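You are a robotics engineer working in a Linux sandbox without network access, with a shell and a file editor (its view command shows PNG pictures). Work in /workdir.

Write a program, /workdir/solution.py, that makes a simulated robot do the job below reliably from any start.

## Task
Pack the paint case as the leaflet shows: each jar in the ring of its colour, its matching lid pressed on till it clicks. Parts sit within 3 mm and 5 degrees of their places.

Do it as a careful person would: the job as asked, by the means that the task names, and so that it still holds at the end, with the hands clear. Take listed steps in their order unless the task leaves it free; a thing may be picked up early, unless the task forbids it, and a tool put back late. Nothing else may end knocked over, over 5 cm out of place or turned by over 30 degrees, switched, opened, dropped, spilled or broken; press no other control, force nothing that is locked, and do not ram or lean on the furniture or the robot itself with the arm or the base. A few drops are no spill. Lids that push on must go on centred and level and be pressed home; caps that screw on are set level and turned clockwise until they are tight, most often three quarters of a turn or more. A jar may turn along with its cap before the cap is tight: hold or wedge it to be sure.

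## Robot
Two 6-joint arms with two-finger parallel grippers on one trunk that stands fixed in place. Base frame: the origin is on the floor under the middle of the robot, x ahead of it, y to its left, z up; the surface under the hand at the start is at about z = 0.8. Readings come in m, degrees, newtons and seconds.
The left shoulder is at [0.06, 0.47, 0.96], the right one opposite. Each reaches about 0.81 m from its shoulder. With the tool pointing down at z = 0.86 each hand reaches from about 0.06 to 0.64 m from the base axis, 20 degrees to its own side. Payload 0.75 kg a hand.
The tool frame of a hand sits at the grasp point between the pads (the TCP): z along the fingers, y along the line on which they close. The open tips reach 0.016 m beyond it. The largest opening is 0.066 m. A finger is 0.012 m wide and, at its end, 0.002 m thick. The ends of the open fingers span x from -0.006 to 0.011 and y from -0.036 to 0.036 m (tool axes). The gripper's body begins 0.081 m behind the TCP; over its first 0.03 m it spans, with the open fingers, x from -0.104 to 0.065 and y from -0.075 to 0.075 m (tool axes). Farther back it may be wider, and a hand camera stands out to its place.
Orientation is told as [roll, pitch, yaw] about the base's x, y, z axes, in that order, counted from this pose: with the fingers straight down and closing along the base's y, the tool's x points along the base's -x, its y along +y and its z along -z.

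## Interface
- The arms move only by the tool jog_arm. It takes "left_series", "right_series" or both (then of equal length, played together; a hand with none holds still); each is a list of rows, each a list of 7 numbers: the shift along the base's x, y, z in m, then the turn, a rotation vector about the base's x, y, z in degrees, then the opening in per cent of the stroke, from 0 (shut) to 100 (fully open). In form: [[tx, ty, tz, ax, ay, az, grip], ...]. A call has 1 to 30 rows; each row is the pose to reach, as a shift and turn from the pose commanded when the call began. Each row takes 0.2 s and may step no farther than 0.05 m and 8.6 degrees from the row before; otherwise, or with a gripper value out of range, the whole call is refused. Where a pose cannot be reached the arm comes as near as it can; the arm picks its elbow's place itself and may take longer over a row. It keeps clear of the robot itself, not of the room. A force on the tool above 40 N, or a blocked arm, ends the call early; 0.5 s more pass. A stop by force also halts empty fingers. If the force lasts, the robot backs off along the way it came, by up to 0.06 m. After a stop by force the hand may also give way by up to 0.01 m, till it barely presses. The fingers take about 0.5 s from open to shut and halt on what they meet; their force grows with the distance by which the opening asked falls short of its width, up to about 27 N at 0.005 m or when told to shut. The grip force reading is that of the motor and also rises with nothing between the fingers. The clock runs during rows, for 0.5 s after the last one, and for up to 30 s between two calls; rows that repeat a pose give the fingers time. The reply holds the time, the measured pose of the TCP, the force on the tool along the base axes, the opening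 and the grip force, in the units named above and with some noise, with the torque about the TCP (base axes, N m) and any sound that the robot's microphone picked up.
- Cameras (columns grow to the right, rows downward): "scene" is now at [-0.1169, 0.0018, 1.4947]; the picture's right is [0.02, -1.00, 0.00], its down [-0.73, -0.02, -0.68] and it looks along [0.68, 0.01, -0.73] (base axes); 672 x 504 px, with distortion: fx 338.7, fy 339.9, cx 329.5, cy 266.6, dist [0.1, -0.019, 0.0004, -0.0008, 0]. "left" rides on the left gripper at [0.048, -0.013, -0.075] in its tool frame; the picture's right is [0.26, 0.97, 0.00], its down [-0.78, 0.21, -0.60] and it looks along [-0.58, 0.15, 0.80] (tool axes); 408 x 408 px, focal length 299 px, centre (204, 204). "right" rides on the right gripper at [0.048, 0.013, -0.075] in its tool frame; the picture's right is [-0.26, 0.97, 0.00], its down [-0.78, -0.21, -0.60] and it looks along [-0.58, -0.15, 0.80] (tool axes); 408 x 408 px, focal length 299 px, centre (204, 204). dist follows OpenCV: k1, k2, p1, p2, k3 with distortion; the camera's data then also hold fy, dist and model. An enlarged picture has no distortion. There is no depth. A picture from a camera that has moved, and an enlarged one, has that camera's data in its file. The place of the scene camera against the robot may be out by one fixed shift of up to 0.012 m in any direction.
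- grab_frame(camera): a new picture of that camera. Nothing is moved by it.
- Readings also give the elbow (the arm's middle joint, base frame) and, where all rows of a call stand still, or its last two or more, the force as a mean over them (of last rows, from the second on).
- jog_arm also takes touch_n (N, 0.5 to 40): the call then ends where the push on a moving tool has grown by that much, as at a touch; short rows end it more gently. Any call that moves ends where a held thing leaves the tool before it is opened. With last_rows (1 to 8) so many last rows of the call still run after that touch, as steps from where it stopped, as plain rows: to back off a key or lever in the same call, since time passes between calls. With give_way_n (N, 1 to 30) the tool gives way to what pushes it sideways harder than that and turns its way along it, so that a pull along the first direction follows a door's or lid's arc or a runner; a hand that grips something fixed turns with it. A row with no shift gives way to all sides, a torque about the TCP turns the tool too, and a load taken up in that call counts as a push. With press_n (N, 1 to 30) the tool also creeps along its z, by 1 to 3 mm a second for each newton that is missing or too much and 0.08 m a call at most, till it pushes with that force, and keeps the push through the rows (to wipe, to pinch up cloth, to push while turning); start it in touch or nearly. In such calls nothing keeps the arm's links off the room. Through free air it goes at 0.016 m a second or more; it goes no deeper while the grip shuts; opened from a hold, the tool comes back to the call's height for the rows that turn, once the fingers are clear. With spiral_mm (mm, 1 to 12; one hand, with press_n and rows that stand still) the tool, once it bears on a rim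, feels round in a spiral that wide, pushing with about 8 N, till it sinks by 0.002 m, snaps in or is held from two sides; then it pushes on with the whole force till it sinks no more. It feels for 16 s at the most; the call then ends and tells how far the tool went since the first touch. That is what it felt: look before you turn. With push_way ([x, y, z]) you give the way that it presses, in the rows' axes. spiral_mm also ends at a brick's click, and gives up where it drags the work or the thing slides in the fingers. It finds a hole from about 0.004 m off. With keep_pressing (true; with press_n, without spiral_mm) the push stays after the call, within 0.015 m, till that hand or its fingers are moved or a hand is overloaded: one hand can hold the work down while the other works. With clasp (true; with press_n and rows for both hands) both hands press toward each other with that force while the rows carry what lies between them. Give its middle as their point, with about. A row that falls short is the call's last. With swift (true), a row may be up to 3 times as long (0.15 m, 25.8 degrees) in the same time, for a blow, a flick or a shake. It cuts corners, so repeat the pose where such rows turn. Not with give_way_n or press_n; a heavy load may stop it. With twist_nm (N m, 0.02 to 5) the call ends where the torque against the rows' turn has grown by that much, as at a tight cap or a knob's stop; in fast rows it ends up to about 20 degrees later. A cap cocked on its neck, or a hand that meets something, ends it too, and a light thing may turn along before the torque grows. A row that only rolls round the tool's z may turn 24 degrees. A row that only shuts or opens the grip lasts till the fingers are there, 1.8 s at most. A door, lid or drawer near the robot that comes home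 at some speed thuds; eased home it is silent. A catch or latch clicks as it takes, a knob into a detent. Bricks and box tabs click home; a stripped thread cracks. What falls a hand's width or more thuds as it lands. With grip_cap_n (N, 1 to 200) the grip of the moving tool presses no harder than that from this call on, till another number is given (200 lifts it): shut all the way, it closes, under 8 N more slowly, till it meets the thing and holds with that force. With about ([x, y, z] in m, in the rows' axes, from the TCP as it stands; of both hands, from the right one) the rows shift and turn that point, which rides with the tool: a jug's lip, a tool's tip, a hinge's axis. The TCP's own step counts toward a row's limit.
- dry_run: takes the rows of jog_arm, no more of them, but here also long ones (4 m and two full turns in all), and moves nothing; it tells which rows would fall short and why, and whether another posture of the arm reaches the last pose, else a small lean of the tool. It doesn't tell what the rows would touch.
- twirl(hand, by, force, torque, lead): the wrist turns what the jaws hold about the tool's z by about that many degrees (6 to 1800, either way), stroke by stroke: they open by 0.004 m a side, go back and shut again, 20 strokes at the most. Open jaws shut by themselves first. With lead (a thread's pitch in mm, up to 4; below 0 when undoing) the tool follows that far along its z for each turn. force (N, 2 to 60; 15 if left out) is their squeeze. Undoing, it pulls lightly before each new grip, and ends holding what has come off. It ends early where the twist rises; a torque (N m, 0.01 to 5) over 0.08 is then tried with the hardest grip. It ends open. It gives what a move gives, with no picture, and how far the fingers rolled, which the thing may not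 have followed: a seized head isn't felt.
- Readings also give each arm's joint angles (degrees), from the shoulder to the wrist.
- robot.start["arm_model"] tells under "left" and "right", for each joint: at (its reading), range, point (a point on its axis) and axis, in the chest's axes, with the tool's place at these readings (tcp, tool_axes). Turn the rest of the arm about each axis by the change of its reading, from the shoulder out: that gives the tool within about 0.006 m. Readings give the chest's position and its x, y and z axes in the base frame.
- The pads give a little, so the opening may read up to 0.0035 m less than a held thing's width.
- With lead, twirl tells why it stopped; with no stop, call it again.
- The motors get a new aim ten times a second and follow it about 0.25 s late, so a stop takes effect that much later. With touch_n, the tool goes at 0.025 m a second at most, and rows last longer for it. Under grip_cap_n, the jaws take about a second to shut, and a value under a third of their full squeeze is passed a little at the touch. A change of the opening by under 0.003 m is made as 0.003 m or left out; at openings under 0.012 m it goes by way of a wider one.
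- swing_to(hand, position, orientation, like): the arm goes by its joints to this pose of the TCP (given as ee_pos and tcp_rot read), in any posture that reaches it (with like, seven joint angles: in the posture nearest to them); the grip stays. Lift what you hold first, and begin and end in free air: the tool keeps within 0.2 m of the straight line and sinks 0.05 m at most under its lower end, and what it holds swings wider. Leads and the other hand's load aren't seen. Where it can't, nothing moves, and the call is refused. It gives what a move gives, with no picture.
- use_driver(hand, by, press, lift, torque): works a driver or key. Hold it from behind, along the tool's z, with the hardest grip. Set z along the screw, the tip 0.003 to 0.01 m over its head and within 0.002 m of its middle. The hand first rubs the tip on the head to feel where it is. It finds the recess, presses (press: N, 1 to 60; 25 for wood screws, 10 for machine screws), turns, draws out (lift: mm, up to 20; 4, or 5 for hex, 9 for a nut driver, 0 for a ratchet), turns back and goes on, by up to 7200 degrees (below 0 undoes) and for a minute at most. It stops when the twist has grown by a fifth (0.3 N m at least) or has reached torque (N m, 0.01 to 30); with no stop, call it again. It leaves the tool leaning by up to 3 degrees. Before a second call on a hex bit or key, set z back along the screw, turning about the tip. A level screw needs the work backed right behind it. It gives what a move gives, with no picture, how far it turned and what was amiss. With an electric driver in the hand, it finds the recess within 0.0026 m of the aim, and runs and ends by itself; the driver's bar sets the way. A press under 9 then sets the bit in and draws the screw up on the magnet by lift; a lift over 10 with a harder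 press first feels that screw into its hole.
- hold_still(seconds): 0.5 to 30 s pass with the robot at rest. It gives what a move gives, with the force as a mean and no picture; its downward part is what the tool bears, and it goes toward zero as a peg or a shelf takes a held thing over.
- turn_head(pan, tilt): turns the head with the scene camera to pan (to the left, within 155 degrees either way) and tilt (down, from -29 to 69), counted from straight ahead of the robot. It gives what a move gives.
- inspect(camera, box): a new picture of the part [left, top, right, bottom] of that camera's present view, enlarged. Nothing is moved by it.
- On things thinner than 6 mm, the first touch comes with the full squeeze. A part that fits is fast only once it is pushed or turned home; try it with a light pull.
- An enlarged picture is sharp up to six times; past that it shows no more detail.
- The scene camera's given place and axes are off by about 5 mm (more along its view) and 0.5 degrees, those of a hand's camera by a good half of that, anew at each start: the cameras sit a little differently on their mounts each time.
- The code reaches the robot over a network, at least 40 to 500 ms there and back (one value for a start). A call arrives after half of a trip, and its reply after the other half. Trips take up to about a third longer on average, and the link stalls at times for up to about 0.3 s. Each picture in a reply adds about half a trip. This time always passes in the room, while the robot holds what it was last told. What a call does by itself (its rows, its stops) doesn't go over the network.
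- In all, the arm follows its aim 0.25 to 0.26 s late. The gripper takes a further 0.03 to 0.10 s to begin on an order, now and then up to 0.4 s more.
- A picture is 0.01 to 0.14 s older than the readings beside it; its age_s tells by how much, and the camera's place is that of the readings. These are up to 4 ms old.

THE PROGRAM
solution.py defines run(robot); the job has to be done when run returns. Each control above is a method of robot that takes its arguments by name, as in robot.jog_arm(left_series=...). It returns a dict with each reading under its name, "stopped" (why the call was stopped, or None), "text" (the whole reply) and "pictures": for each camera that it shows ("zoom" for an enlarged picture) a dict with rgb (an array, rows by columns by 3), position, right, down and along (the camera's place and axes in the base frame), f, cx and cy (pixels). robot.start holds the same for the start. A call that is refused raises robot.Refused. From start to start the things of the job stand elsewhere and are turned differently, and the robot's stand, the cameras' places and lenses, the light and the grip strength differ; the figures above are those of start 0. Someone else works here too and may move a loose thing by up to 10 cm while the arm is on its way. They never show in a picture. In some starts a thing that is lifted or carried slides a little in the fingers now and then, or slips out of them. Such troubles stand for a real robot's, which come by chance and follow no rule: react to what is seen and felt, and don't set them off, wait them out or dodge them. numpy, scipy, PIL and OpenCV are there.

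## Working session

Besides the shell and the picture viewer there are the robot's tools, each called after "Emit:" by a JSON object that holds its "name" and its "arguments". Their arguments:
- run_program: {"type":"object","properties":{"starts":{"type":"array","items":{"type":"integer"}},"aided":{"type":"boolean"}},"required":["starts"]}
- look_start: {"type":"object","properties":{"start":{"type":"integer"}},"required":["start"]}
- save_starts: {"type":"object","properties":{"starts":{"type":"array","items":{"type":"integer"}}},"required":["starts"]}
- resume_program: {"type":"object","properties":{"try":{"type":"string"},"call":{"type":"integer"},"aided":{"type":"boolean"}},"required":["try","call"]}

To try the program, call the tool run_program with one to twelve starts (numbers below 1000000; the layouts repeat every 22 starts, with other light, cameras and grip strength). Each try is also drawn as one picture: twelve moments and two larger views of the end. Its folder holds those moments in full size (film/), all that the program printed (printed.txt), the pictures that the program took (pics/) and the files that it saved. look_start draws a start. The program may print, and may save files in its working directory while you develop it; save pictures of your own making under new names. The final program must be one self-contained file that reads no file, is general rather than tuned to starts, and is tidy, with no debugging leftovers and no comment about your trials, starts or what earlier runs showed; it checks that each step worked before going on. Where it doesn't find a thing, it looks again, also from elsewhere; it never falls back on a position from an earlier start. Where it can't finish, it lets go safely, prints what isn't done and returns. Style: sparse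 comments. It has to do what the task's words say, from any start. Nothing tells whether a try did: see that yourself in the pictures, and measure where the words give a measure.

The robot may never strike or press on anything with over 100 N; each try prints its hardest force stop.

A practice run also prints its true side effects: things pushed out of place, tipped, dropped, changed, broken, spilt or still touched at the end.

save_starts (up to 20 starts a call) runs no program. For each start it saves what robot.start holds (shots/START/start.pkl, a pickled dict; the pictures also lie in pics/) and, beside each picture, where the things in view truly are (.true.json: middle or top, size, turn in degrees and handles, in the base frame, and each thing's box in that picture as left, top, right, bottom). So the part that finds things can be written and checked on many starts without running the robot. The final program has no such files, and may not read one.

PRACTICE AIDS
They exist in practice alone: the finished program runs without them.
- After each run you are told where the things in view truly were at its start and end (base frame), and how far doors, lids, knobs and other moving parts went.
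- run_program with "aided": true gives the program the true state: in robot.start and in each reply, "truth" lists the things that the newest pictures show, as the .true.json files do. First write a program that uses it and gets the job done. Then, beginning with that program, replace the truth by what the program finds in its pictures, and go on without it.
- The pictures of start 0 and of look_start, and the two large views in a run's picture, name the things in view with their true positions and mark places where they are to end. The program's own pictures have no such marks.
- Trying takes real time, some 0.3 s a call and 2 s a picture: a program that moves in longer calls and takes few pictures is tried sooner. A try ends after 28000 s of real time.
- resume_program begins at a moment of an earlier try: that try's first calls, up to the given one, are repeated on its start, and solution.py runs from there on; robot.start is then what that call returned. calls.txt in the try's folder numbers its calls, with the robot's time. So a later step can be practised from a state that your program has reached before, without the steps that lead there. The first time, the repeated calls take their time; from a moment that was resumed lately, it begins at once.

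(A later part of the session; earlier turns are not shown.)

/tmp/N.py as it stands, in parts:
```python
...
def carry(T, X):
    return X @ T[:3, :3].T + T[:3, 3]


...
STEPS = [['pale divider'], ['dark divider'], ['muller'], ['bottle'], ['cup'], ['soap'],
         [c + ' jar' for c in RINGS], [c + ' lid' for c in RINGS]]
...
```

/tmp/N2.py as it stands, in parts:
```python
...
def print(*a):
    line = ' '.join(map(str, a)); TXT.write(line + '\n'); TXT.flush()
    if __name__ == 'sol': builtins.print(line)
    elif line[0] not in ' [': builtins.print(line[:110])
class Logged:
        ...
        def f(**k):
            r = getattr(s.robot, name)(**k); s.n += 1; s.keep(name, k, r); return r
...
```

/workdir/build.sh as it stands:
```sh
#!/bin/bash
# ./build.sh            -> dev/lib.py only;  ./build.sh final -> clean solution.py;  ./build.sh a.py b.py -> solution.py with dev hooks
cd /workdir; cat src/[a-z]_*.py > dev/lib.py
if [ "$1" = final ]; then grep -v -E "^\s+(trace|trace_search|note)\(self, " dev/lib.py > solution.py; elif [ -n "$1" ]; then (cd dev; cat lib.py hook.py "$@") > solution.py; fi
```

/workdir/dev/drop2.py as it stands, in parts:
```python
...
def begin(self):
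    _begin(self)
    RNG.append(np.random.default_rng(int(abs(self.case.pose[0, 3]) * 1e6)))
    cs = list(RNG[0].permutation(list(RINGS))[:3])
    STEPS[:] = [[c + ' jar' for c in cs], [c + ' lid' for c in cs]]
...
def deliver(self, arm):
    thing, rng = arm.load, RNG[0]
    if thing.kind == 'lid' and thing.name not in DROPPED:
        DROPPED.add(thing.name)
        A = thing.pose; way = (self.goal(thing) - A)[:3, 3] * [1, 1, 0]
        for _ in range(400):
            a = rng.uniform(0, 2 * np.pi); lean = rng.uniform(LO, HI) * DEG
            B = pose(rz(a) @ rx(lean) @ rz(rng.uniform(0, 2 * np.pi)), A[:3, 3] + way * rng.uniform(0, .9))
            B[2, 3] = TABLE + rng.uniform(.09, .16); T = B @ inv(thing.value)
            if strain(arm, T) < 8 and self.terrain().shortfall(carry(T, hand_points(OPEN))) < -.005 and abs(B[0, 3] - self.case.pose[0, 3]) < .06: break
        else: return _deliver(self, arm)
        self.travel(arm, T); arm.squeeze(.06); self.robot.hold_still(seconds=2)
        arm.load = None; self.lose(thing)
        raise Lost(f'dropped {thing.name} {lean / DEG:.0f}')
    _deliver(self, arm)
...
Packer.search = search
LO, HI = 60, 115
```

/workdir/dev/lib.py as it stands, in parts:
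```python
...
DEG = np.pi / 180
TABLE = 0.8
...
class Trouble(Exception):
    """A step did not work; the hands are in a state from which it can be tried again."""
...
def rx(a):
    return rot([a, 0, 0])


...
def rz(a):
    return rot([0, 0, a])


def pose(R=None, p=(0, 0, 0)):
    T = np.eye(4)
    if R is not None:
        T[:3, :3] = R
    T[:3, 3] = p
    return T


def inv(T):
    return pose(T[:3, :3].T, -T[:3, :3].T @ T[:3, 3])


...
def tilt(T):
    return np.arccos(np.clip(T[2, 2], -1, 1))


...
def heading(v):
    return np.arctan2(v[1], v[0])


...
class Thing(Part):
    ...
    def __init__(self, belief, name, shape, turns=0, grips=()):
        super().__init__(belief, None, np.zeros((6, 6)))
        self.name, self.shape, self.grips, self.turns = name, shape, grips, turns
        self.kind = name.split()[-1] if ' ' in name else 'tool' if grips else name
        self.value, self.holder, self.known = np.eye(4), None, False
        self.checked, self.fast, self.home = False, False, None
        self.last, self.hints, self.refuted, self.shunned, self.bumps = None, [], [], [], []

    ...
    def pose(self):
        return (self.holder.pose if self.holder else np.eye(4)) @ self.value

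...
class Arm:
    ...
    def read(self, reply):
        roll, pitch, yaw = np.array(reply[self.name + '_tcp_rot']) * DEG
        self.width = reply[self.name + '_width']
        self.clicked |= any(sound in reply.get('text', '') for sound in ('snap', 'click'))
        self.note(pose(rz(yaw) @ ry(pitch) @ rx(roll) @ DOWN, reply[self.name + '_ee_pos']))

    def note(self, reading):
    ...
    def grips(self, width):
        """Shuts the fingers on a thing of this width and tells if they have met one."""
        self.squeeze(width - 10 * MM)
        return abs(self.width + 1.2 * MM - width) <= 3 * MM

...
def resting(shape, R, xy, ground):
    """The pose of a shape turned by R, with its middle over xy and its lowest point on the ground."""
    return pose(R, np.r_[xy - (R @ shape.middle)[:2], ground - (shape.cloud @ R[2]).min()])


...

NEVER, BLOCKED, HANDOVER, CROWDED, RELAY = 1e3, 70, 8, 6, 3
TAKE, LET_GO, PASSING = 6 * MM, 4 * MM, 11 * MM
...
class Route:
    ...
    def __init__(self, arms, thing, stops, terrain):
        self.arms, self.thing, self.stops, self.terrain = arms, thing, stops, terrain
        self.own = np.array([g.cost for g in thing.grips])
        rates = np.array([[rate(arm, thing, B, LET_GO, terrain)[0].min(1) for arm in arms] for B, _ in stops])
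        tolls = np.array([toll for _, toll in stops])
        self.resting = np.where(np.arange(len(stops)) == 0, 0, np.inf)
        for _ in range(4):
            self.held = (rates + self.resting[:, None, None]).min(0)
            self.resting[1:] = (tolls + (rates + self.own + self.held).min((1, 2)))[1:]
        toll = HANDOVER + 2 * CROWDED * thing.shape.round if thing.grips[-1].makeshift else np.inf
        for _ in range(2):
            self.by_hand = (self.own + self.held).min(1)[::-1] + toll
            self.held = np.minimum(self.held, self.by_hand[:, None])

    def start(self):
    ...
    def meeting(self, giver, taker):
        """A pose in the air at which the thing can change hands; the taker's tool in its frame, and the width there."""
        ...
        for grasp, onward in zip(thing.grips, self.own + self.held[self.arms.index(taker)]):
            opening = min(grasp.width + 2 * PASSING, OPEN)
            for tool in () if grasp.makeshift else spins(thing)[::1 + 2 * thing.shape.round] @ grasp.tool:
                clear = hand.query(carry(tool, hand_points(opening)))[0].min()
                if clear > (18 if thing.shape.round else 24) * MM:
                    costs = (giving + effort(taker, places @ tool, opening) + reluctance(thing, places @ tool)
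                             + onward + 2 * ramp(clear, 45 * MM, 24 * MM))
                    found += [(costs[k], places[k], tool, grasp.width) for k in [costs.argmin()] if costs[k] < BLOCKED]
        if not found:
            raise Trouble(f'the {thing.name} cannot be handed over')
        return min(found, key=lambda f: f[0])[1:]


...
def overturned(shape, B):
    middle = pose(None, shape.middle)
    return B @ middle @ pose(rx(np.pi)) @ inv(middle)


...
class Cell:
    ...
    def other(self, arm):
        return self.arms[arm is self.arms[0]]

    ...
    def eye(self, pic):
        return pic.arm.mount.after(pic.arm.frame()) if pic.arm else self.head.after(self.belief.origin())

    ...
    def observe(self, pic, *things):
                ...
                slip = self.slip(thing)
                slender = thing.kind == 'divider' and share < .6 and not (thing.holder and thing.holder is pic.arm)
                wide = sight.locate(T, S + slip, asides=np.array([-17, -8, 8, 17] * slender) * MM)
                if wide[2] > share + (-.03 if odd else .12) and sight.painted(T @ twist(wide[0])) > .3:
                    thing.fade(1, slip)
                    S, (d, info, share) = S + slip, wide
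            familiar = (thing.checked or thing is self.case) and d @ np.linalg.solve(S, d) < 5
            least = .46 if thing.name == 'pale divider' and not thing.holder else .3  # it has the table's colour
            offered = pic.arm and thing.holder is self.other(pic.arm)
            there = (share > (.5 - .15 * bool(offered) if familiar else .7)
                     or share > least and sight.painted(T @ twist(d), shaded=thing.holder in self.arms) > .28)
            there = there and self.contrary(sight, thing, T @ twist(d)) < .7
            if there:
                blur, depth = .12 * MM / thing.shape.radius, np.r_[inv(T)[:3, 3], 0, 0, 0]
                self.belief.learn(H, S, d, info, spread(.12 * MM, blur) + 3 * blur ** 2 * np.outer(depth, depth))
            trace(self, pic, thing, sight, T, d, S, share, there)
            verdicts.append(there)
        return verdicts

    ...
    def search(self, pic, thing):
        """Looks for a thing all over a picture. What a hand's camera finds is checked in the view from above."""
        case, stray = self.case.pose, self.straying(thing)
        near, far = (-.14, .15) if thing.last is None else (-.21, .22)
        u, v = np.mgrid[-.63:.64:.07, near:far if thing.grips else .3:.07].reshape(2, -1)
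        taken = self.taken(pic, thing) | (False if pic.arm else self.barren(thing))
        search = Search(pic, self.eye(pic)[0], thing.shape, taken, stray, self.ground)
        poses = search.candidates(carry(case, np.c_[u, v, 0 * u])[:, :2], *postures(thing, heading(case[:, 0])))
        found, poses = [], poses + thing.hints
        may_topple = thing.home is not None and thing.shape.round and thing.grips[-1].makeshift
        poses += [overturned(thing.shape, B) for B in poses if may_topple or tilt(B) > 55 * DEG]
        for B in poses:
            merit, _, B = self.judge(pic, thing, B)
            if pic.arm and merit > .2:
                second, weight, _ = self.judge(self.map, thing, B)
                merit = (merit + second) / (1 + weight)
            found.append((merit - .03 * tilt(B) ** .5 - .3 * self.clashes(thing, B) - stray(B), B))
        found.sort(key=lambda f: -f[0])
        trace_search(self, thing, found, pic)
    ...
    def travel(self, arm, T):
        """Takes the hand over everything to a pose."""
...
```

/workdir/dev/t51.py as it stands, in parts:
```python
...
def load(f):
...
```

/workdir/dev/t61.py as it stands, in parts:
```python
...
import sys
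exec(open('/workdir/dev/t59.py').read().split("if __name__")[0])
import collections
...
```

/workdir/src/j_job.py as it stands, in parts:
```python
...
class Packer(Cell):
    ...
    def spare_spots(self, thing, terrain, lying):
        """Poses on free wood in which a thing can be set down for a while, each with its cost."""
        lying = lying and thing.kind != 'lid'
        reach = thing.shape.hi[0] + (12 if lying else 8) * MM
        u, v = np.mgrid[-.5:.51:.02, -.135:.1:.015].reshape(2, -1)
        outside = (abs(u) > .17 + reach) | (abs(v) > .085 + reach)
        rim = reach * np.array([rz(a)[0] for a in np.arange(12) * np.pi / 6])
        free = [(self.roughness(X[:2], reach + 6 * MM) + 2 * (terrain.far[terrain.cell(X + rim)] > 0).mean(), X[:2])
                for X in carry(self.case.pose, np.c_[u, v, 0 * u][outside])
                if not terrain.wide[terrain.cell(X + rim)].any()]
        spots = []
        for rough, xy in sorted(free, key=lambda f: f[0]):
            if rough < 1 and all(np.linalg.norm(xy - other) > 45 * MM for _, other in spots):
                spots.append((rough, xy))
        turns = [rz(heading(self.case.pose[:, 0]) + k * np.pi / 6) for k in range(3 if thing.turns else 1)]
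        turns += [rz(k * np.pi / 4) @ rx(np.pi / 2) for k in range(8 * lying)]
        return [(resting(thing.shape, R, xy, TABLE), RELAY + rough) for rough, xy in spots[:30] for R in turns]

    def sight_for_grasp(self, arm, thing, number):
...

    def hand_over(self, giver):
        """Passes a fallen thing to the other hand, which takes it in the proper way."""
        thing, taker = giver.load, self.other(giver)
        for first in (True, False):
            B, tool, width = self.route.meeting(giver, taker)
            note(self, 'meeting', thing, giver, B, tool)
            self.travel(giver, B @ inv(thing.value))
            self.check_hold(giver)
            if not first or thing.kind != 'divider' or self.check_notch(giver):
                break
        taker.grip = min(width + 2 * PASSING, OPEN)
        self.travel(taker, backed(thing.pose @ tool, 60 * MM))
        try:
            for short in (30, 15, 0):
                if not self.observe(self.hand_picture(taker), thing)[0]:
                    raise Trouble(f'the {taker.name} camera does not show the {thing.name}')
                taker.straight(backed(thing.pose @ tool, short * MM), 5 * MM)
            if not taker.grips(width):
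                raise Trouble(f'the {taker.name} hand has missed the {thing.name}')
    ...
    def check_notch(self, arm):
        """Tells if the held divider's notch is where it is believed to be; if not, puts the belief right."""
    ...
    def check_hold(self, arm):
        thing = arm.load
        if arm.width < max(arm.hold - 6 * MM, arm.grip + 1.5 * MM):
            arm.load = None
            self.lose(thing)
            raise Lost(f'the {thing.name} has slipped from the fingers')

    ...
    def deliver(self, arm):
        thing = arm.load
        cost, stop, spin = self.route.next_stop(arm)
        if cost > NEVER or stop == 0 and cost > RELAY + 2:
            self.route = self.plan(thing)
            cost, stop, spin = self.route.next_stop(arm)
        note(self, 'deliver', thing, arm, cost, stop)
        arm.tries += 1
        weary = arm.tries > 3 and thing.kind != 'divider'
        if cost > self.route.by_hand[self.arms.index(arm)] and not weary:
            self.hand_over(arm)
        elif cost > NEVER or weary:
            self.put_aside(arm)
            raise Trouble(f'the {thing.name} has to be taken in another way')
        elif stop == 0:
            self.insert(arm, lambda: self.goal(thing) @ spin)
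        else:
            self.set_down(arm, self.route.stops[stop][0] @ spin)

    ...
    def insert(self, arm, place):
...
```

```bash
cd /workdir && awk '/\[351\] deliver/{p=1} /\[456\] fetch/{p=0} p' runs/045_start2027/log.txt | cut -c1-170 | head -50; for s in 2029 2030; do echo "=== $s"; grep -v -E "peck|ready|press |lag|sunk|placed|swing" runs/045_start$s/log.txt | awk '/dropped/{p=1} p' | cut -c1-150 | head -75; done
```

```text
  [351] deliver yellow lid cost 2.3 stop 0 w 36.1 
  [359] ready yellow lid [ 0.08 -1.9   8.93 -0.3   0.    0.  ] lean 47
  [360] peck yellow lid 9 STUCK [ 0.38 -0.36  8.41 -0.02  0.06  0.  ]
  [363] ready yellow lid [ 1.    0.05  8.46 -0.09 -0.15  0.  ] lean 47
  [364] peck yellow lid 9 STUCK [-2.27  2.16  9.7   0.14  0.27  0.  ]
  [369] ready yellow lid [ 1.66 -1.13  5.75 -0.2  -0.43  0.  ] lean 47
  [370] peck yellow lid 9 STUCK [-1.01  0.55 10.15  0.19  0.48  0.  ]
  [373] ready yellow lid [-1.21  0.7  20.29  0.79  0.36  0.  ] lean 48
  [375] peck yellow lid 9 STUCK [-0.87  0.36  8.88  0.08  0.23  0.  ]
  [380] ready yellow lid [ 3.11  0.4  13.36  0.05 -0.11  0.  ] lean 47
  [381] peck yellow lid 9 STUCK [ 0.76 -0.05  9.95  0.09  0.6   0.  ]
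  [384] ready yellow lid [ 1.19  0.34 12.41  0.07  0.12  0.  ] lean 47
  [385] peck yellow lid 9 STUCK [-0.48 -0.89  8.69  0.33  0.4   0.  ]
  [390] ready yellow lid [ 1.74 -2.    5.52 -0.18 -0.54  0.  ] lean 47
  [391] peck yellow lid 9 STUCK [-0.46  0.42  7.7   0.16  0.17  0.  ]
  [394] ready yellow lid [ 1.69  0.97 10.42 -0.03 -0.09  0.  ] lean 47
  [395] peck yellow lid 9 STUCK [-0.01  0.47  7.73 -0.06  0.62  0.  ]
  [400] ready yellow lid [ 3.21  2.31 10.34 -0.04  0.05  0.  ] lean 47
  [401] peck yellow lid 9 STUCK [ 2.7   2.23  9.34 -0.    0.25  0.  ]
  [404] ready yellow lid [ 2.77 -1.11  9.26 -0.25  0.16  0.  ] lean 47
  [405] peck yellow lid 9 STUCK [ 1.91 -1.08  9.09  0.34  0.09  0.  ]
  [410] ready yellow lid [ 1.07  1.8  15.77 -0.12  0.03  0.  ] lean 47
  [411] peck yellow lid 9 STUCK [0.03 2.06 9.84 0.14 0.56 0.  ]
  [414] ready yellow lid [ 0.57 -0.91 12.46 -0.07  0.15  0.  ] lean 47
  [415] peck yellow lid 9 STUCK [ 0.91 -1.1   8.56  0.23 -0.02  0.  ]
the yellow lid does not go in
  [417] deliver yellow lid cost 3.6 stop 0 w 36.1 
  [424] ready yellow lid [-0.52 -1.32 14.13 -0.16  0.03  0.  ] lean 47
  [425] peck yellow lid 9 STUCK [-0.22 -0.27  7.81  0.07 -0.    0.  ]
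  [428] ready yellow lid [ 0.44  0.35  7.82 -0.18  0.12  0.  ] lean 47
  [429] peck yellow lid 9 STUCK [-0.25  0.64  8.05  0.17  0.16  0.  ]
  [434] ready yellow lid [ 1.03  0.55 14.67  0.04  0.2   0.  ] lean 48
  [435] peck yellow lid 9 ok [ 1.21 -0.14  6.6   0.14  0.21  0.  ]
  [436] press yellow lid F 3 above 1.7 drift [-1.05 -0.44 -4.85 -0.31  0.09 -0.1 ] read [13.8, 18.2, 6.9] False 
  [440] placed yellow lid [ 0.26  0.01  2.09 -0.05  0.27  0.  ] true@440 [-0.43 -0.09  1.7 ] tilt 0
  [449] press  F 3 above 4.7 drift [-0.    0.21 -0.42  0.13 -0.14 -0.06] read [5.5, -5.4, 9.2] False 
  [450] press  F 7 above 4.3 drift [-0.4   0.71 -0.82  0.13 -0.15 -0.15] read [4.4, -4.6, 12.9] False 
  [451] press  F 11 above 4.0 drift [-1.51  1.18 -1.13  0.36  0.2  -0.08] read [-5.4, 3.5, 12.8] False 
  [452] press  F 15 above 3.2 drift [-1.1   0.79 -1.92  0.29  0.13 -0.08] read [-6.1, 6.0, 17.3] True 
  [456] pressed yellow lid [-0.72 -0.11  0.92 -0.1   0.41  0.  ] true@456 [-0.41 -0.08 -0.3 ] tilt 0
=== 2029
dropped red lid 79
  search s red lid [(0.81, 178, (467, 336)), (0.81, 176, (464, 334)), (0.8, 177, (459, 331))]
 TRUE red lid [0.46, 0.33, 0.814] 180 126
 GOT [467.5  336.41 810.19] 177
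  search l red lid [(0.8, 178, (467, 334)), (0.8, 177, (468, 334)), (0.79, 178, (468, 334))]
 TRUE red lid [0.46, 0.33, 0.814] 180 128
 GOT [467.35 336.36 810.37] 177
[137] fetch red lid left cost 23.1 lean 164 pinch [ 0.  -0.   3.6] tilt 177 stops 15 t=323 clock=251
  [147] grasp red lid [ 0.57 -0.81  0.99 -0.23 -0.11 -0.18] lean 16 z 0.8189
  [150] deliver red lid cost 1013.5 stop 0 w 36.8 
  [150] meeting red lid left at [ 0.46 -0.05  1.03] up [ 0.45 -0.78 -0.42] long [0.86 0.25 0.45] giver z [ 0.21 -0.81 -0.54] taker z [-0.19  0.97 -0.1
  [164] deliver red lid cost 0.7 stop 0 w 37.2 
  [192] pressed red lid [-0.06 -0.42  1.05 -0.22  0.24  0.  ] true@192 [ 0.55 -0.66 -0.3 ] tilt 0
[192] fetch white lid left cost 0.8 lean 16 pinch [0. 0. 8.] tilt 19 stops 1 t=427 clock=358
  [199] grasp white lid [-0.04  0.1  -0.    0.19 -0.13  0.08] lean 4 z 0.8041
dropped white lid 70
  search s white lid [(0.62, 3, (551, 315)), (0.62, 3, (548, 313)), (0.61, 4, (544, 312))]
 TRUE white lid [0.547, 0.311, 0.806] 0 216
 GOT [547.56 313.12 810.07] 4
  search l white lid [(0.64, 4, (549, 316)), (0.64, 4, (548, 316)), (0.64, 4, (548, 316))]
 TRUE white lid [0.547, 0.311, 0.806] 0 218
 GOT [548.17 313.5  809.5 ] 4
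[218] fetch white lid left cost 1.0 lean 16 pinch [0.  0.  9.5] tilt 4 stops 1 t=476 clock=409
  [225] grasp white lid [ 1.1   0.08  0.96  0.16 -0.04 -0.11] lean 16 z 0.8009
  [228] deliver white lid cost 0.1 stop 0 w 36.0 
  [254] pressed white lid [ 0.16 -0.05  0.8   4.81 -0.31  0.  ] true@254 [ 0.4  -0.51 -0.3 ] tilt 0
[254] fetch green lid left cost 0.2 lean 0 pinch [0. 0. 8.] tilt 1 stops 1 t=529 clock=459
  [261] grasp green lid [-0.2  -0.22 -0.37  0.02  0.02  0.05] lean 0 z 0.8077
dropped green lid 77
  search s green lid [(0.6, 1, (439, 294)), (0.56, 3, (434, 292)), (0.56, 3, (433, 291))]
 GOT [439.31 294.17 809.39] 1
  search l green lid [(0.64, 3, (438, 291)), (0.64, 1, (438, 291)), (0.64, 1, (438, 291))]
 GOT [436.92 292.88 812.24] 2
[281] fetch green lid left cost 0.2 lean 0 pinch [0. 0. 8.] tilt 2 stops 1 t=575 clock=506
   [283] left green lid share 0.04 paint 0.00 d [1.01 0.77 0.71] [ 0.07  0.07 -0.02] mah 1.2 LOST [36.3  37.75 39.47  0.33  0.35  0.37  0.66  0.72  0.
the green lid is not where it was
  search s green lid [(0.65, 1, (443, 393)), (0.64, 2, (437, 388)), (0.61, 3, (441, 391))]
 GOT [443.42 392.56 811.56] 2
  search l green lid [(0.65, 5, (444, 394)), (0.65, 0, (444, 394)), (0.65, 0, (443, 393))]
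 GOT [444.3  393.47 809.95] 5
[295] fetch green lid left cost 0.5 lean 0 pinch [0. 0. 8.] tilt 5 stops 1 t=597 clock=526
  [302] grasp green lid [-1.03 -0.47 -0.2  -0.02  0.17 -0.3 ] lean 0 z 0.8079
  [305] deliver green lid cost 0.0 stop 0 w 36.8 
  [331] pressed green lid [-0.69 -0.58  1.02 -1.07  0.38  0.  ] 
  [336] review red lid [-0.03 -0.44  0.83 -0.39  0.09  0.  ] true@336 [ 0.55 -0.66 -0.3 ] tilt 0
  [336] review green lid [-0.45 -0.77  1.18 -0.89  0.35  0.  ] 
  [336] review white lid [ 0.16 -0.19  0.71  4.43  0.19  0.  ] true@336 [ 0.4  -0.52 -0.3 ] tilt 0
The case is packed.
END calls 336 t=665 clock=600 278292
=== 2030
dropped red lid 88
  search s red lid [(0.64, 90, (394, 57)), (0.63, 90, (394, 57)), (0.58, 56, (393, 47))]
 TRUE red lid [0.381, 0.054, 0.843] 90 142
 GOT [390.52  51.07 844.32] 90
  search l red lid [(0.52, 92, (395, 58)), (0.52, 92, (395, 58)), (0.52, 92, (394, 58))]
 TRUE red lid [0.381, 0.054, 0.843] 90 144
 GOT [390.77  51.18 843.73] 91
[153] fetch red lid right cost 40.6 lean 56 pinch [0. 0. 8.] tilt 91 stops 13 t=349 clock=272
something is in the way of the fingers at the red lid
[173] fetch red lid right cost 40.1 lean 70 pinch [0. 0. 8.] tilt 89 stops 13 t=376 clock=299
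something is in the way of the fingers at the red lid
[193] fetch red lid right cost 40.2 lean 56 pinch [0.  0.  6.5] tilt 90 stops 13 t=403 clock=325
something is in the way of the fingers at the red lid
[213] fetch red lid right cost 40.0 lean 70 pinch [0.  0.  6.5] tilt 88 stops 13 t=431 clock=352
something is in the way of the fingers at the red lid
[233] fetch red lid right cost 39.3 lean 70 pinch [0. 0. 8.] tilt 90 stops 13 t=456 clock=378
  [242] grasp red lid [ 7.36  0.36  9.78  0.78 -0.63 -0.36] lean 21 z 0.8431
  [245] deliver red lid cost 1002.3 stop 0 w 35.9 
the red lid cannot be handed over
  [246] deliver red lid cost 1002.3 stop 0 w 35.9 
the red lid cannot be handed over
  [246] deliver red lid cost 1002.3 stop 0 w 35.9 
the red lid cannot be handed over
  [246] deliver red lid cost 1002.3 stop 0 w 35.9 
the red lid has to be taken in another way
[268] fetch red lid left cost 23.9 lean 100 pinch [0.  0.  6.5] tilt 87 stops 13 t=513 clock=429
something is in the way of the fingers at the red lid
[287] fetch red lid left cost 34.0 lean 100 pinch [0. 0. 8.] tilt 91 stops 13 t=537 clock=452
something is in the way of the fingers at the red lid
[296] fetch black lid left cost 0.2 lean 0 pinch [0. 0. 8.] tilt 1 stops 1 t=550 clock=469
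  [303] grasp black lid [-0.86  0.14 -0.56 -0.04  0.06  0.  ] lean 0 z 0.8076
dropped black lid 66
  search s black lid [(0.47, 179, (344, 132)), (0.47, 178, (342, 131)), (0.45, 60, (345, 127))]
 GOT [344.35 131.97 829.88] 179
  search l black lid [(0.43, 176, (341, 132)), (0.42, 74, (335, 132)), (0.38, 57, (344, 126))]
 GOT [341.96 132.07 828.5 ] 177
[329] fetch black lid left cost 32.9 lean 164 pinch [ 0.  -0.   3.6] tilt 177 stops 14 t=600 clock=516
something is in the way of the fingers at the black lid
[348] fetch black lid left cost 33.4 lean 172 pinch [ 0.  -0.   5.6] tilt 180 stops 14 t=622 clock=538
the black lid has to be taken in another way
[360] fetch black lid left cost 1009.2 lean 48 pinch [0. 0. 8.] tilt 172 stops 14 t=636 clock=553
the black lid is out of reach
  search s black lid [(0.39, 179, (344, 132)), (0.39, 178, (342, 131)), (0.37, 60, (345, 127))]
  search s black lid [(0.39, 179, (344, 132)), (0.39, 178, (343, 132)), (0.39, 178, (342, 131))]
  search l black lid [(0.39, 177, (344, 130)), (0.39, 177, (344, 130)), (0.38, 167, (339, 133))]
  search l black lid [(0.36, 73, (338, 132)), (0.31, 177, (344, 131)), (0.3, 87, (336, 130))]
  search l black lid [(0.27, 180, (343, 132)), (0.27, 179, (343, 132)), (0.27, 179, (343, 132))]
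  search l black lid [(0.11, 126, (442, 491)), (0.11, 53, (439, 482)), (-0.0, 52, (395, 482))]
  search l black lid [(0.4, 77, (598, -45)), (0.31, 74, (613, -45)), (0.29, 104, (598, -58))]
  search r black lid [(0.04, 151, (325, -3)), (0.04, 19, (328, -5)), (0.0, 24, (323, -9))]
  search l black lid [(0.09, 48, (377, 309)), (0.08, 43, (376, 311)), (0.07, 125, (369, 315))]
  search l black lid [(0.43, 91, (350, 117)), (0.4, 179, (345, 130)), (0.39, 179, (345, 130))]
 GOT [346.06 122.11 819.26] 90
[395] fetch black lid left cost 37.4 lean 100 pinch [0.  0.  6.5] tilt 90 stops 14 t=703 clock=619
something is in the way of the fingers at the black lid
[413] fetch black lid left cost 26.0 lean 48 pinch [0. 0. 8.] tilt 80 stops 14 t=724 clock=640
something is in the way of the fingers at the black lid
[433] fetch black lid left cost 26.6 lean 32 pinch [0. 0. 8.] tilt 77 stops 14 t=749 clock=667
something is in the way of the fingers at the black lid
[452] fetch black lid left cost 23.1 lean 48 pinch [0. 0. 8.] tilt 74 stops 13 t=776 clock=692
something is in the way of the fingers at the black lid
[472] fetch black lid left cost 24.7 lean 48 pinch [0. 0. 8.] tilt 72 stops 12 t=804 clock=720
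  [482] grasp black lid [ 4.6  -2.81  8.31 -1.05 -1.13 -0.03] lean 27 z 0.8197
the fingers did not close well on the black lid
[495] fetch black lid left cost 26.3 lean 32 pinch [0. 0. 8.] tilt 73 stops 13 t=834 clock=750
the black lid has to be taken in another way
[498] fetch blue lid left cost 0.7 lean 16 pinch [0. 0. 8.] tilt 22 stops 1 t=840 clock=760
  [505] grasp blue lid [-0.5  -0.44 -0.26  0.18 -0.33  0.08] lean 8 z 0.8051
dropped blue lid 63
  search s blue lid [(0.68, 166, (405, 134)), (0.65, 166, (404, 134)), (0.58, 178, (410, 136))]
 GOT [407.03 134.71 832.88] 165
  search l blue lid [(0.38, 163, (408, 133)), (0.38, 0, (411, 133)), (0.37, 173, (409, 133))]
  search l blue lid [(0.7, 166, (411, 135)), (0.63, 164, (407, 139)), (0.62, 167, (404, 141))]
 GOT [411.3  137.06 824.71] 170
[533] fetch blue lid left cost 1009.1 lean 48 pinch [0. 0. 8.] tilt 170 stops 10 t=892 clock=808
```

```bash
cd /workdir && cat > /tmp/e4.py <<'EOF'
import sys; sys.path.insert(0,'/workdir/dev'); from ed import sub,cut
sub('i','''            offered = pic.arm and thing.holder is self.other(pic.arm)
            there = (share > (.5 - .15 * bool(offered) if familiar else .7)
''','''            offered = pic.arm and thing.holder is self.other(pic.arm) and not odd
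            there = (share > (.4 if offered else .5 if familiar else .7)
''')
sub('j','''        lying = lying and thing.kind != 'lid'
''','')
sub('j','''        turns = [rz(heading(self.case.pose[:, 0]) + k * np.pi / 6) for k in range(3 if thing.turns else 1)]
        turns += [rz(k * np.pi / 4) @ rx(np.pi / 2) for k in range(8 * lying)]
        return [(resting(thing.shape, R, xy, TABLE), RELAY + rough) for rough, xy in spots[:30] for R in turns]
''','''        turns = [(rz(heading(self.case.pose[:, 0]) + k * np.pi / 6), 0) for k in range(3 if thing.turns else 1)]
        turns += [(rz(k * np.pi / 4) @ rx(np.pi / 2), ROLLING * (thing.kind == 'lid')) for k in range(8 * lying)]
        turns += [(rx(np.pi), 0)] * (lying and thing.reversible)
        return [(resting(thing.shape, R, xy, TABLE), RELAY + rough + toll)
                for rough, xy in spots[:30] for R, toll in turns]
''')
sub('h','NEVER, BLOCKED, HANDOVER, CROWDED, RELAY = 1e3, 70, 8, 6, 3','NEVER, BLOCKED, ROLLING, HANDOVER, CROWDED, RELAY = 1e3, 70, 24, 8, 6, 3')
sub('e','''        self.value, self.holder, self.known = np.eye(4), None, False
''','''        self.reversible = shape.round and any(grasp.makeshift for grasp in grips)
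        self.value, self.holder, self.known = np.eye(4), None, False
''')
sub('i','''        may_topple = thing.home is not None and thing.shape.round and thing.grips[-1].makeshift
        poses += [overturned(thing.shape, B) for B in poses if may_topple or tilt(B) > 55 * DEG]''',
'''        dropped = thing.reversible and thing.home is not None
        poses += [overturned(thing.shape, B) for B in poses if dropped or tilt(B) > 55 * DEG]''')
sub('h','''        toll = HANDOVER + 2 * CROWDED * thing.shape.round if thing.grips[-1].makeshift else np.inf
        for _ in range(2):
            self.by_hand = (self.own + self.held).min(1)[::-1] + toll
            self.held = np.minimum(self.held, self.by_hand[:, None])
''','''        toll = HANDOVER if thing.kind == 'divider' else HANDOVER + 2 * CROWDED if thing.reversible else np.inf
        in_the_way = np.array([thing.reversible and g.tool[2, 2] < .3 for g in thing.grips])
        for _ in range(2):
            self.by_hand = (self.own + self.held).min(1)[::-1] + toll
            self.held = np.minimum(self.held, self.by_hand[:, None] + NEVER * in_the_way)
''')
sub('h','''        if not found:
            raise Trouble(f'the {thing.name} cannot be handed over')
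        return min(found, key=lambda f: f[0])[1:]''','''        return min(found, key=lambda f: f[0])[1:] if found else None''')
sub('j','''    def hand_over(self, giver):
        """Passes a fallen thing to the other hand, which takes it in the proper way."""
        thing, taker = giver.load, self.other(giver)
        for first in (True, False):
            B, tool, width = self.route.meeting(giver, taker)
            note(self, 'meeting', thing, giver, B, tool)
            self.travel(giver, B @ inv(thing.value))
            self.check_hold(giver)
            if not first or thing.kind != 'divider' or self.check_notch(giver):
                break
''','''    def hand_over(self, giver, B, tool, width):
        """Passes a fallen thing to the other hand, which takes it in the proper way."""
        thing, taker = giver.load, self.other(giver)
        note(self, 'meeting', thing, giver, B, tool)
        self.travel(giver, B @ inv(thing.value))
        self.check_hold(giver)
        if thing.kind == 'divider' and giver.tries == 1 and not self.check_notch(giver):
            return
''')
sub('j','''        if cost > self.route.by_hand[self.arms.index(arm)] and not weary:
            self.hand_over(arm)
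''','''        by_hand = cost > self.route.by_hand[self.arms.index(arm)] and not weary
        if meeting := by_hand and self.route.meeting(arm, self.other(arm)):
            self.hand_over(arm, *meeting)
''')
EOF
python3 /tmp/e4.py; grep -n "def deliver" -A22 src/j_job.py; grep -n "def put_aside" -A10 src/j_job.py; grep -h "held thing left" runs/*/printed.txt | wc -l
```

```text
328:    def deliver(self, arm):
329-        thing = arm.load
330-        cost, stop, spin = self.route.next_stop(arm)
331-        if cost > NEVER or stop == 0 and cost > RELAY + 2:
332-            self.route = self.plan(thing)
333-            cost, stop, spin = self.route.next_stop(arm)
334-        note(self, 'deliver', thing, arm, cost, stop)
335-        arm.tries += 1
336-        weary = arm.tries > 3 and thing.kind != 'divider'
337-        by_hand = cost > self.route.by_hand[self.arms.index(arm)] and not weary
338-        if meeting := by_hand and self.route.meeting(arm, self.other(arm)):
339-            self.hand_over(arm, *meeting)
340-        elif cost > NEVER or weary:
341-            self.put_aside(arm)
342-            raise Trouble(f'the {thing.name} has to be taken in another way')
343-        elif stop == 0:
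344-            self.insert(arm, lambda: self.goal(thing) @ spin)
345-        else:
346-            self.set_down(arm, self.route.stops[stop][0] @ spin)
347-
348-    def carry_to(self, arm, B, step=2.5 * MM, free=False):
349-        """Moves the held thing straight to a pose; returns how far above that it stays."""
350-        arm.straight(B @ inv(arm.load.value), step, free)
372:    def put_aside(self, arm):
373-        """Sets the held thing down on free wood or where it came from, even if it hangs lower than it seems to."""
374-        thing, terrain = arm.load, self.terrain()
375-        stops = [(self.origin, RELAY + 1)] + self.spare_spots(thing, terrain, True)
376-        cost, stop, spin = best_stop(arm, stops, terrain)
377-        for doubt in (12, 45, 90):
378-            if arm.load and cost < NEVER:
379-                self.attempt(self.set_down, arm, stops[stop][0] @ spin, doubt * MM)
380-
381-    def insert(self, arm, place):
382-        thing = arm.load
54
```

```bash
cd /workdir && python3 - <<'EOF'
import sys; sys.path.insert(0,'/workdir/dev'); from ed import sub,cut
sub('j',"giver.tries == 1 and not","giver.tries < 4 and not")
EOF
cat > /tmp/a.py <<'EOF'
import pickle,glob,numpy as np,re
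for f in sorted(glob.glob('/workdir/runs/0[2-4]*/log.pkl')):
    try: t=open(f.replace('log.pkl','printed.txt')).read()
    except: continue
    if 'held thing left' not in t: continue
    L=pickle.load(open(f,'rb'))
    for i,(n,k,r) in enumerate(L):
        if r.get('stopped') and 'held thing' in r['stopped']:
            a='left' if 'left_series' in k else 'right'
            j=max(m for m in range(i) if a+'_ee_pos' in L[m][2])
            print(f[14:28],i,r['stopped'][8:18],'of',len(list(k.values())[0]),'w',L[j][2][a+'_width'],np.round(L[j][2][a+'_ee_pos'],2),np.round(r[a+'_ee_pos'],2))
EOF
python3 /tmp/a.py
```

```text
021_start4/log 496 in row 4 ( of 18 w 0.0347 [0.54 0.34 0.89] [0.54 0.32 0.91]
022_start3/log 343 in row 6 ( of 30 w 0.0343 [0.53 0.4  0.88] [0.53 0.4  0.97]
022_start3/log 374 in row 1 ( of 30 w 0.0356 [0.53 0.39 0.87] [0.53 0.39 0.88]
022_start3/log 451 in row 10  of 10 w 0.0347 [0.5  0.5  0.83] [0.5  0.5  0.88]
022_start4/log 348 in row 4 ( of 29 w 0.0347 [0.63 0.33 0.89] [0.63 0.33 0.95]
023_start12/lo 439 in row 10  of 10 w 0.0344 [0.45 0.34 0.85] [0.45 0.34 0.89]
023_start12/lo 512 in row 5 ( of 15 w 0.0344 [0.43 0.23 0.89] [0.42 0.2  0.92]
023_start17/lo 40 in row 5 ( of 15 w 0.0061 [ 0.41 -0.25  0.89] [ 0.41 -0.23  0.93]
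023_start17/lo 235 in row 5 ( of 20 w 0.0413 [ 0.35 -0.22  0.91] [ 0.36 -0.2   0.94]
024_start12/lo 152 in row 6 ( of 10 w 0.0211 [ 0.46 -0.15  0.89] [ 0.46 -0.15  0.92]
024_start12/lo 270 in row 1 ( of 30 w 0.0347 [0.46 0.45 0.9 ] [0.46 0.45 0.9 ]
024_start14/lo 102 in row 5 ( of 18 w 0.0267 [ 0.46 -0.58  0.92] [ 0.47 -0.54  0.93]
024_start5/log 171 in row 10  of 10 w 0.0445 [ 0.35 -0.38  0.87] [ 0.36 -0.39  0.91]
025_start21/lo 178 in row 2 ( of 2 w 0.0185 [0.46 0.   0.84] [0.45 0.01 0.85]
025_start21/lo 276 in row 6 ( of 10 w 0.0049 [0.48 0.   0.85] [ 0.5  -0.01  0.86]
025_start21/lo 453 in row 2 ( of 2 w 0.0189 [ 0.5  -0.01  0.83] [ 0.5  -0.02  0.84]
025_start21/lo 475 in row 5 ( of 9 w 0.0185 [ 0.52 -0.03  0.84] [ 0.53 -0.03  0.85]
026_start308/l 294 in row 10  of 10 w 0.0345 [0.54 0.45 0.84] [0.54 0.45 0.88]
026_start310/l 435 in row 6 ( of 23 w 0.035 [0.44 0.33 0.89] [0.45 0.29 0.93]
027_start319/l 240 in row 5 ( of 30 w 0.044 [ 0.49 -0.33  0.88] [ 0.5  -0.33  0.96]
027_start325/l 256 in row 16  of 30 w 0.0346 [0.46 0.53 0.89] [0.52 0.28 0.96]
027_start325/l 440 in row 4 ( of 30 w 0.0347 [0.5  0.27 0.87] [0.5  0.27 0.92]
032_start441/l 395 in row 10  of 10 w 0.0348 [0.41 0.51 0.85] [0.41 0.51 0.89]
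033_start563/l 107 in row 13  of 29 w 0.0268 [ 0.53 -0.51  0.91] [ 0.56 -0.36  0.94]
033_start563/l 136 in row 4 ( of 10 w 0.0252 [ 0.67 -0.39  0.84] [ 0.67 -0.39  0.84]
033_start563/l 166 in row 4 ( of 10 w 0.0248 [ 0.67 -0.39  0.84] [ 0.67 -0.39  0.84]
033_start563/l 196 in row 4 ( of 10 w 0.0252 [ 0.67 -0.39  0.84] [ 0.67 -0.39  0.84]
033_start563/l 226 in row 4 ( of 10 w 0.0248 [ 0.67 -0.38  0.84] [ 0.66 -0.39  0.85]
033_start563/l 270 in row 4 ( of 10 w 0.0248 [ 0.67 -0.38  0.84] [ 0.66 -0.39  0.84]
033_start563/l 347 in row 6 ( of 10 w 0.0412 [ 0.35 -0.28  0.86] [ 0.35 -0.28  0.89]
033_start563/l 870 in row 4 ( of 10 w 0.0248 [ 0.66 -0.38  0.84] [ 0.66 -0.38  0.84]
033_start563/l 900 in row 4 ( of 10 w 0.0252 [ 0.66 -0.38  0.84] [ 0.66 -0.38  0.85]
033_start563/l 930 in row 4 ( of 10 w 0.0248 [ 0.66 -0.38  0.84] [ 0.66 -0.38  0.84]
033_start563/l 960 in row 4 ( of 10 w 0.0252 [ 0.66 -0.38  0.84] [ 0.66 -0.38  0.84]
033_start563/l 990 in row 4 ( of 10 w 0.0252 [ 0.66 -0.38  0.84] [ 0.66 -0.38  0.84]
033_start563/l 1020 in row 5 ( of 10 w 0.0248 [ 0.66 -0.38  0.84] [ 0.65 -0.38  0.84]
033_start563/l 1050 in row 4 ( of 10 w 0.0252 [ 0.66 -0.37  0.84] [ 0.65 -0.37  0.84]
033_start563/l 1094 in row 5 ( of 10 w 0.0256 [ 0.65 -0.37  0.84] [ 0.65 -0.37  0.85]
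034_start551/l 406 in row 8 ( of 10 w 0.0347 [0.51 0.52 0.85] [0.51 0.52 0.88]
034_start556/l 376 in row 1 ( of 18 w 0.0353 [0.37 0.38 0.89] [0.37 0.38 0.9 ]
034_start558/l 58 in row 9 ( of 10 w 0.0049 [ 0.44 -0.29  0.85] [ 0.44 -0.29  0.89]
034_start558/l 396 in row 1 ( of 9 w 0.0266 [0.45 0.21 0.89] [0.45 0.21 0.89]
036_start2003/ 66 in row 7 ( of 25 w 0.0048 [ 0.5  -0.25  0.89] [ 0.5  -0.22  0.91]
040_start2017/ 169 in row 10  of 10 w 0.0271 [ 0.56 -0.    0.88] [ 0.56 -0.    0.92]
045_start2027/ 75 in row 9 ( of 9 w 0.0346 [0.6  0.36 0.83] [0.59 0.36 0.87]
```

```bash
cd /workdir && python3 - <<'EOF'
s=open('dev/drop2.py').read()
s=s.replace("and abs(B[0, 3] - self.case.pose[0, 3]) < .06: break","and abs(B[0, 3] - self.case.pose[0, 3]) < .07 and carry(inv(self.case.pose), B[:3, 3])[0] < -.19: break").replace("LO, HI = 60, 115","LO, HI = 45, 115").replace("rng.uniform(.09, .16)","rng.uniform(.07, .14)").replace("int(abs(self.case.pose[0, 3]) * 1e6)","int(abs(self.case.pose[0, 3]) * 1e6) + 1").replace("[:3])\n    STEPS","[:4])\n    STEPS")
open('dev/drop2.py','w').write(s)
EOF
./build.sh drop2.py; python3 dev/unused.py | head -4; cp solution.py /tmp/N.py
```

```text
unused def __getattr__
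unused const SHORT
stored never loaded set()
undefined {'pickle', 'time', 'builtins'}
```

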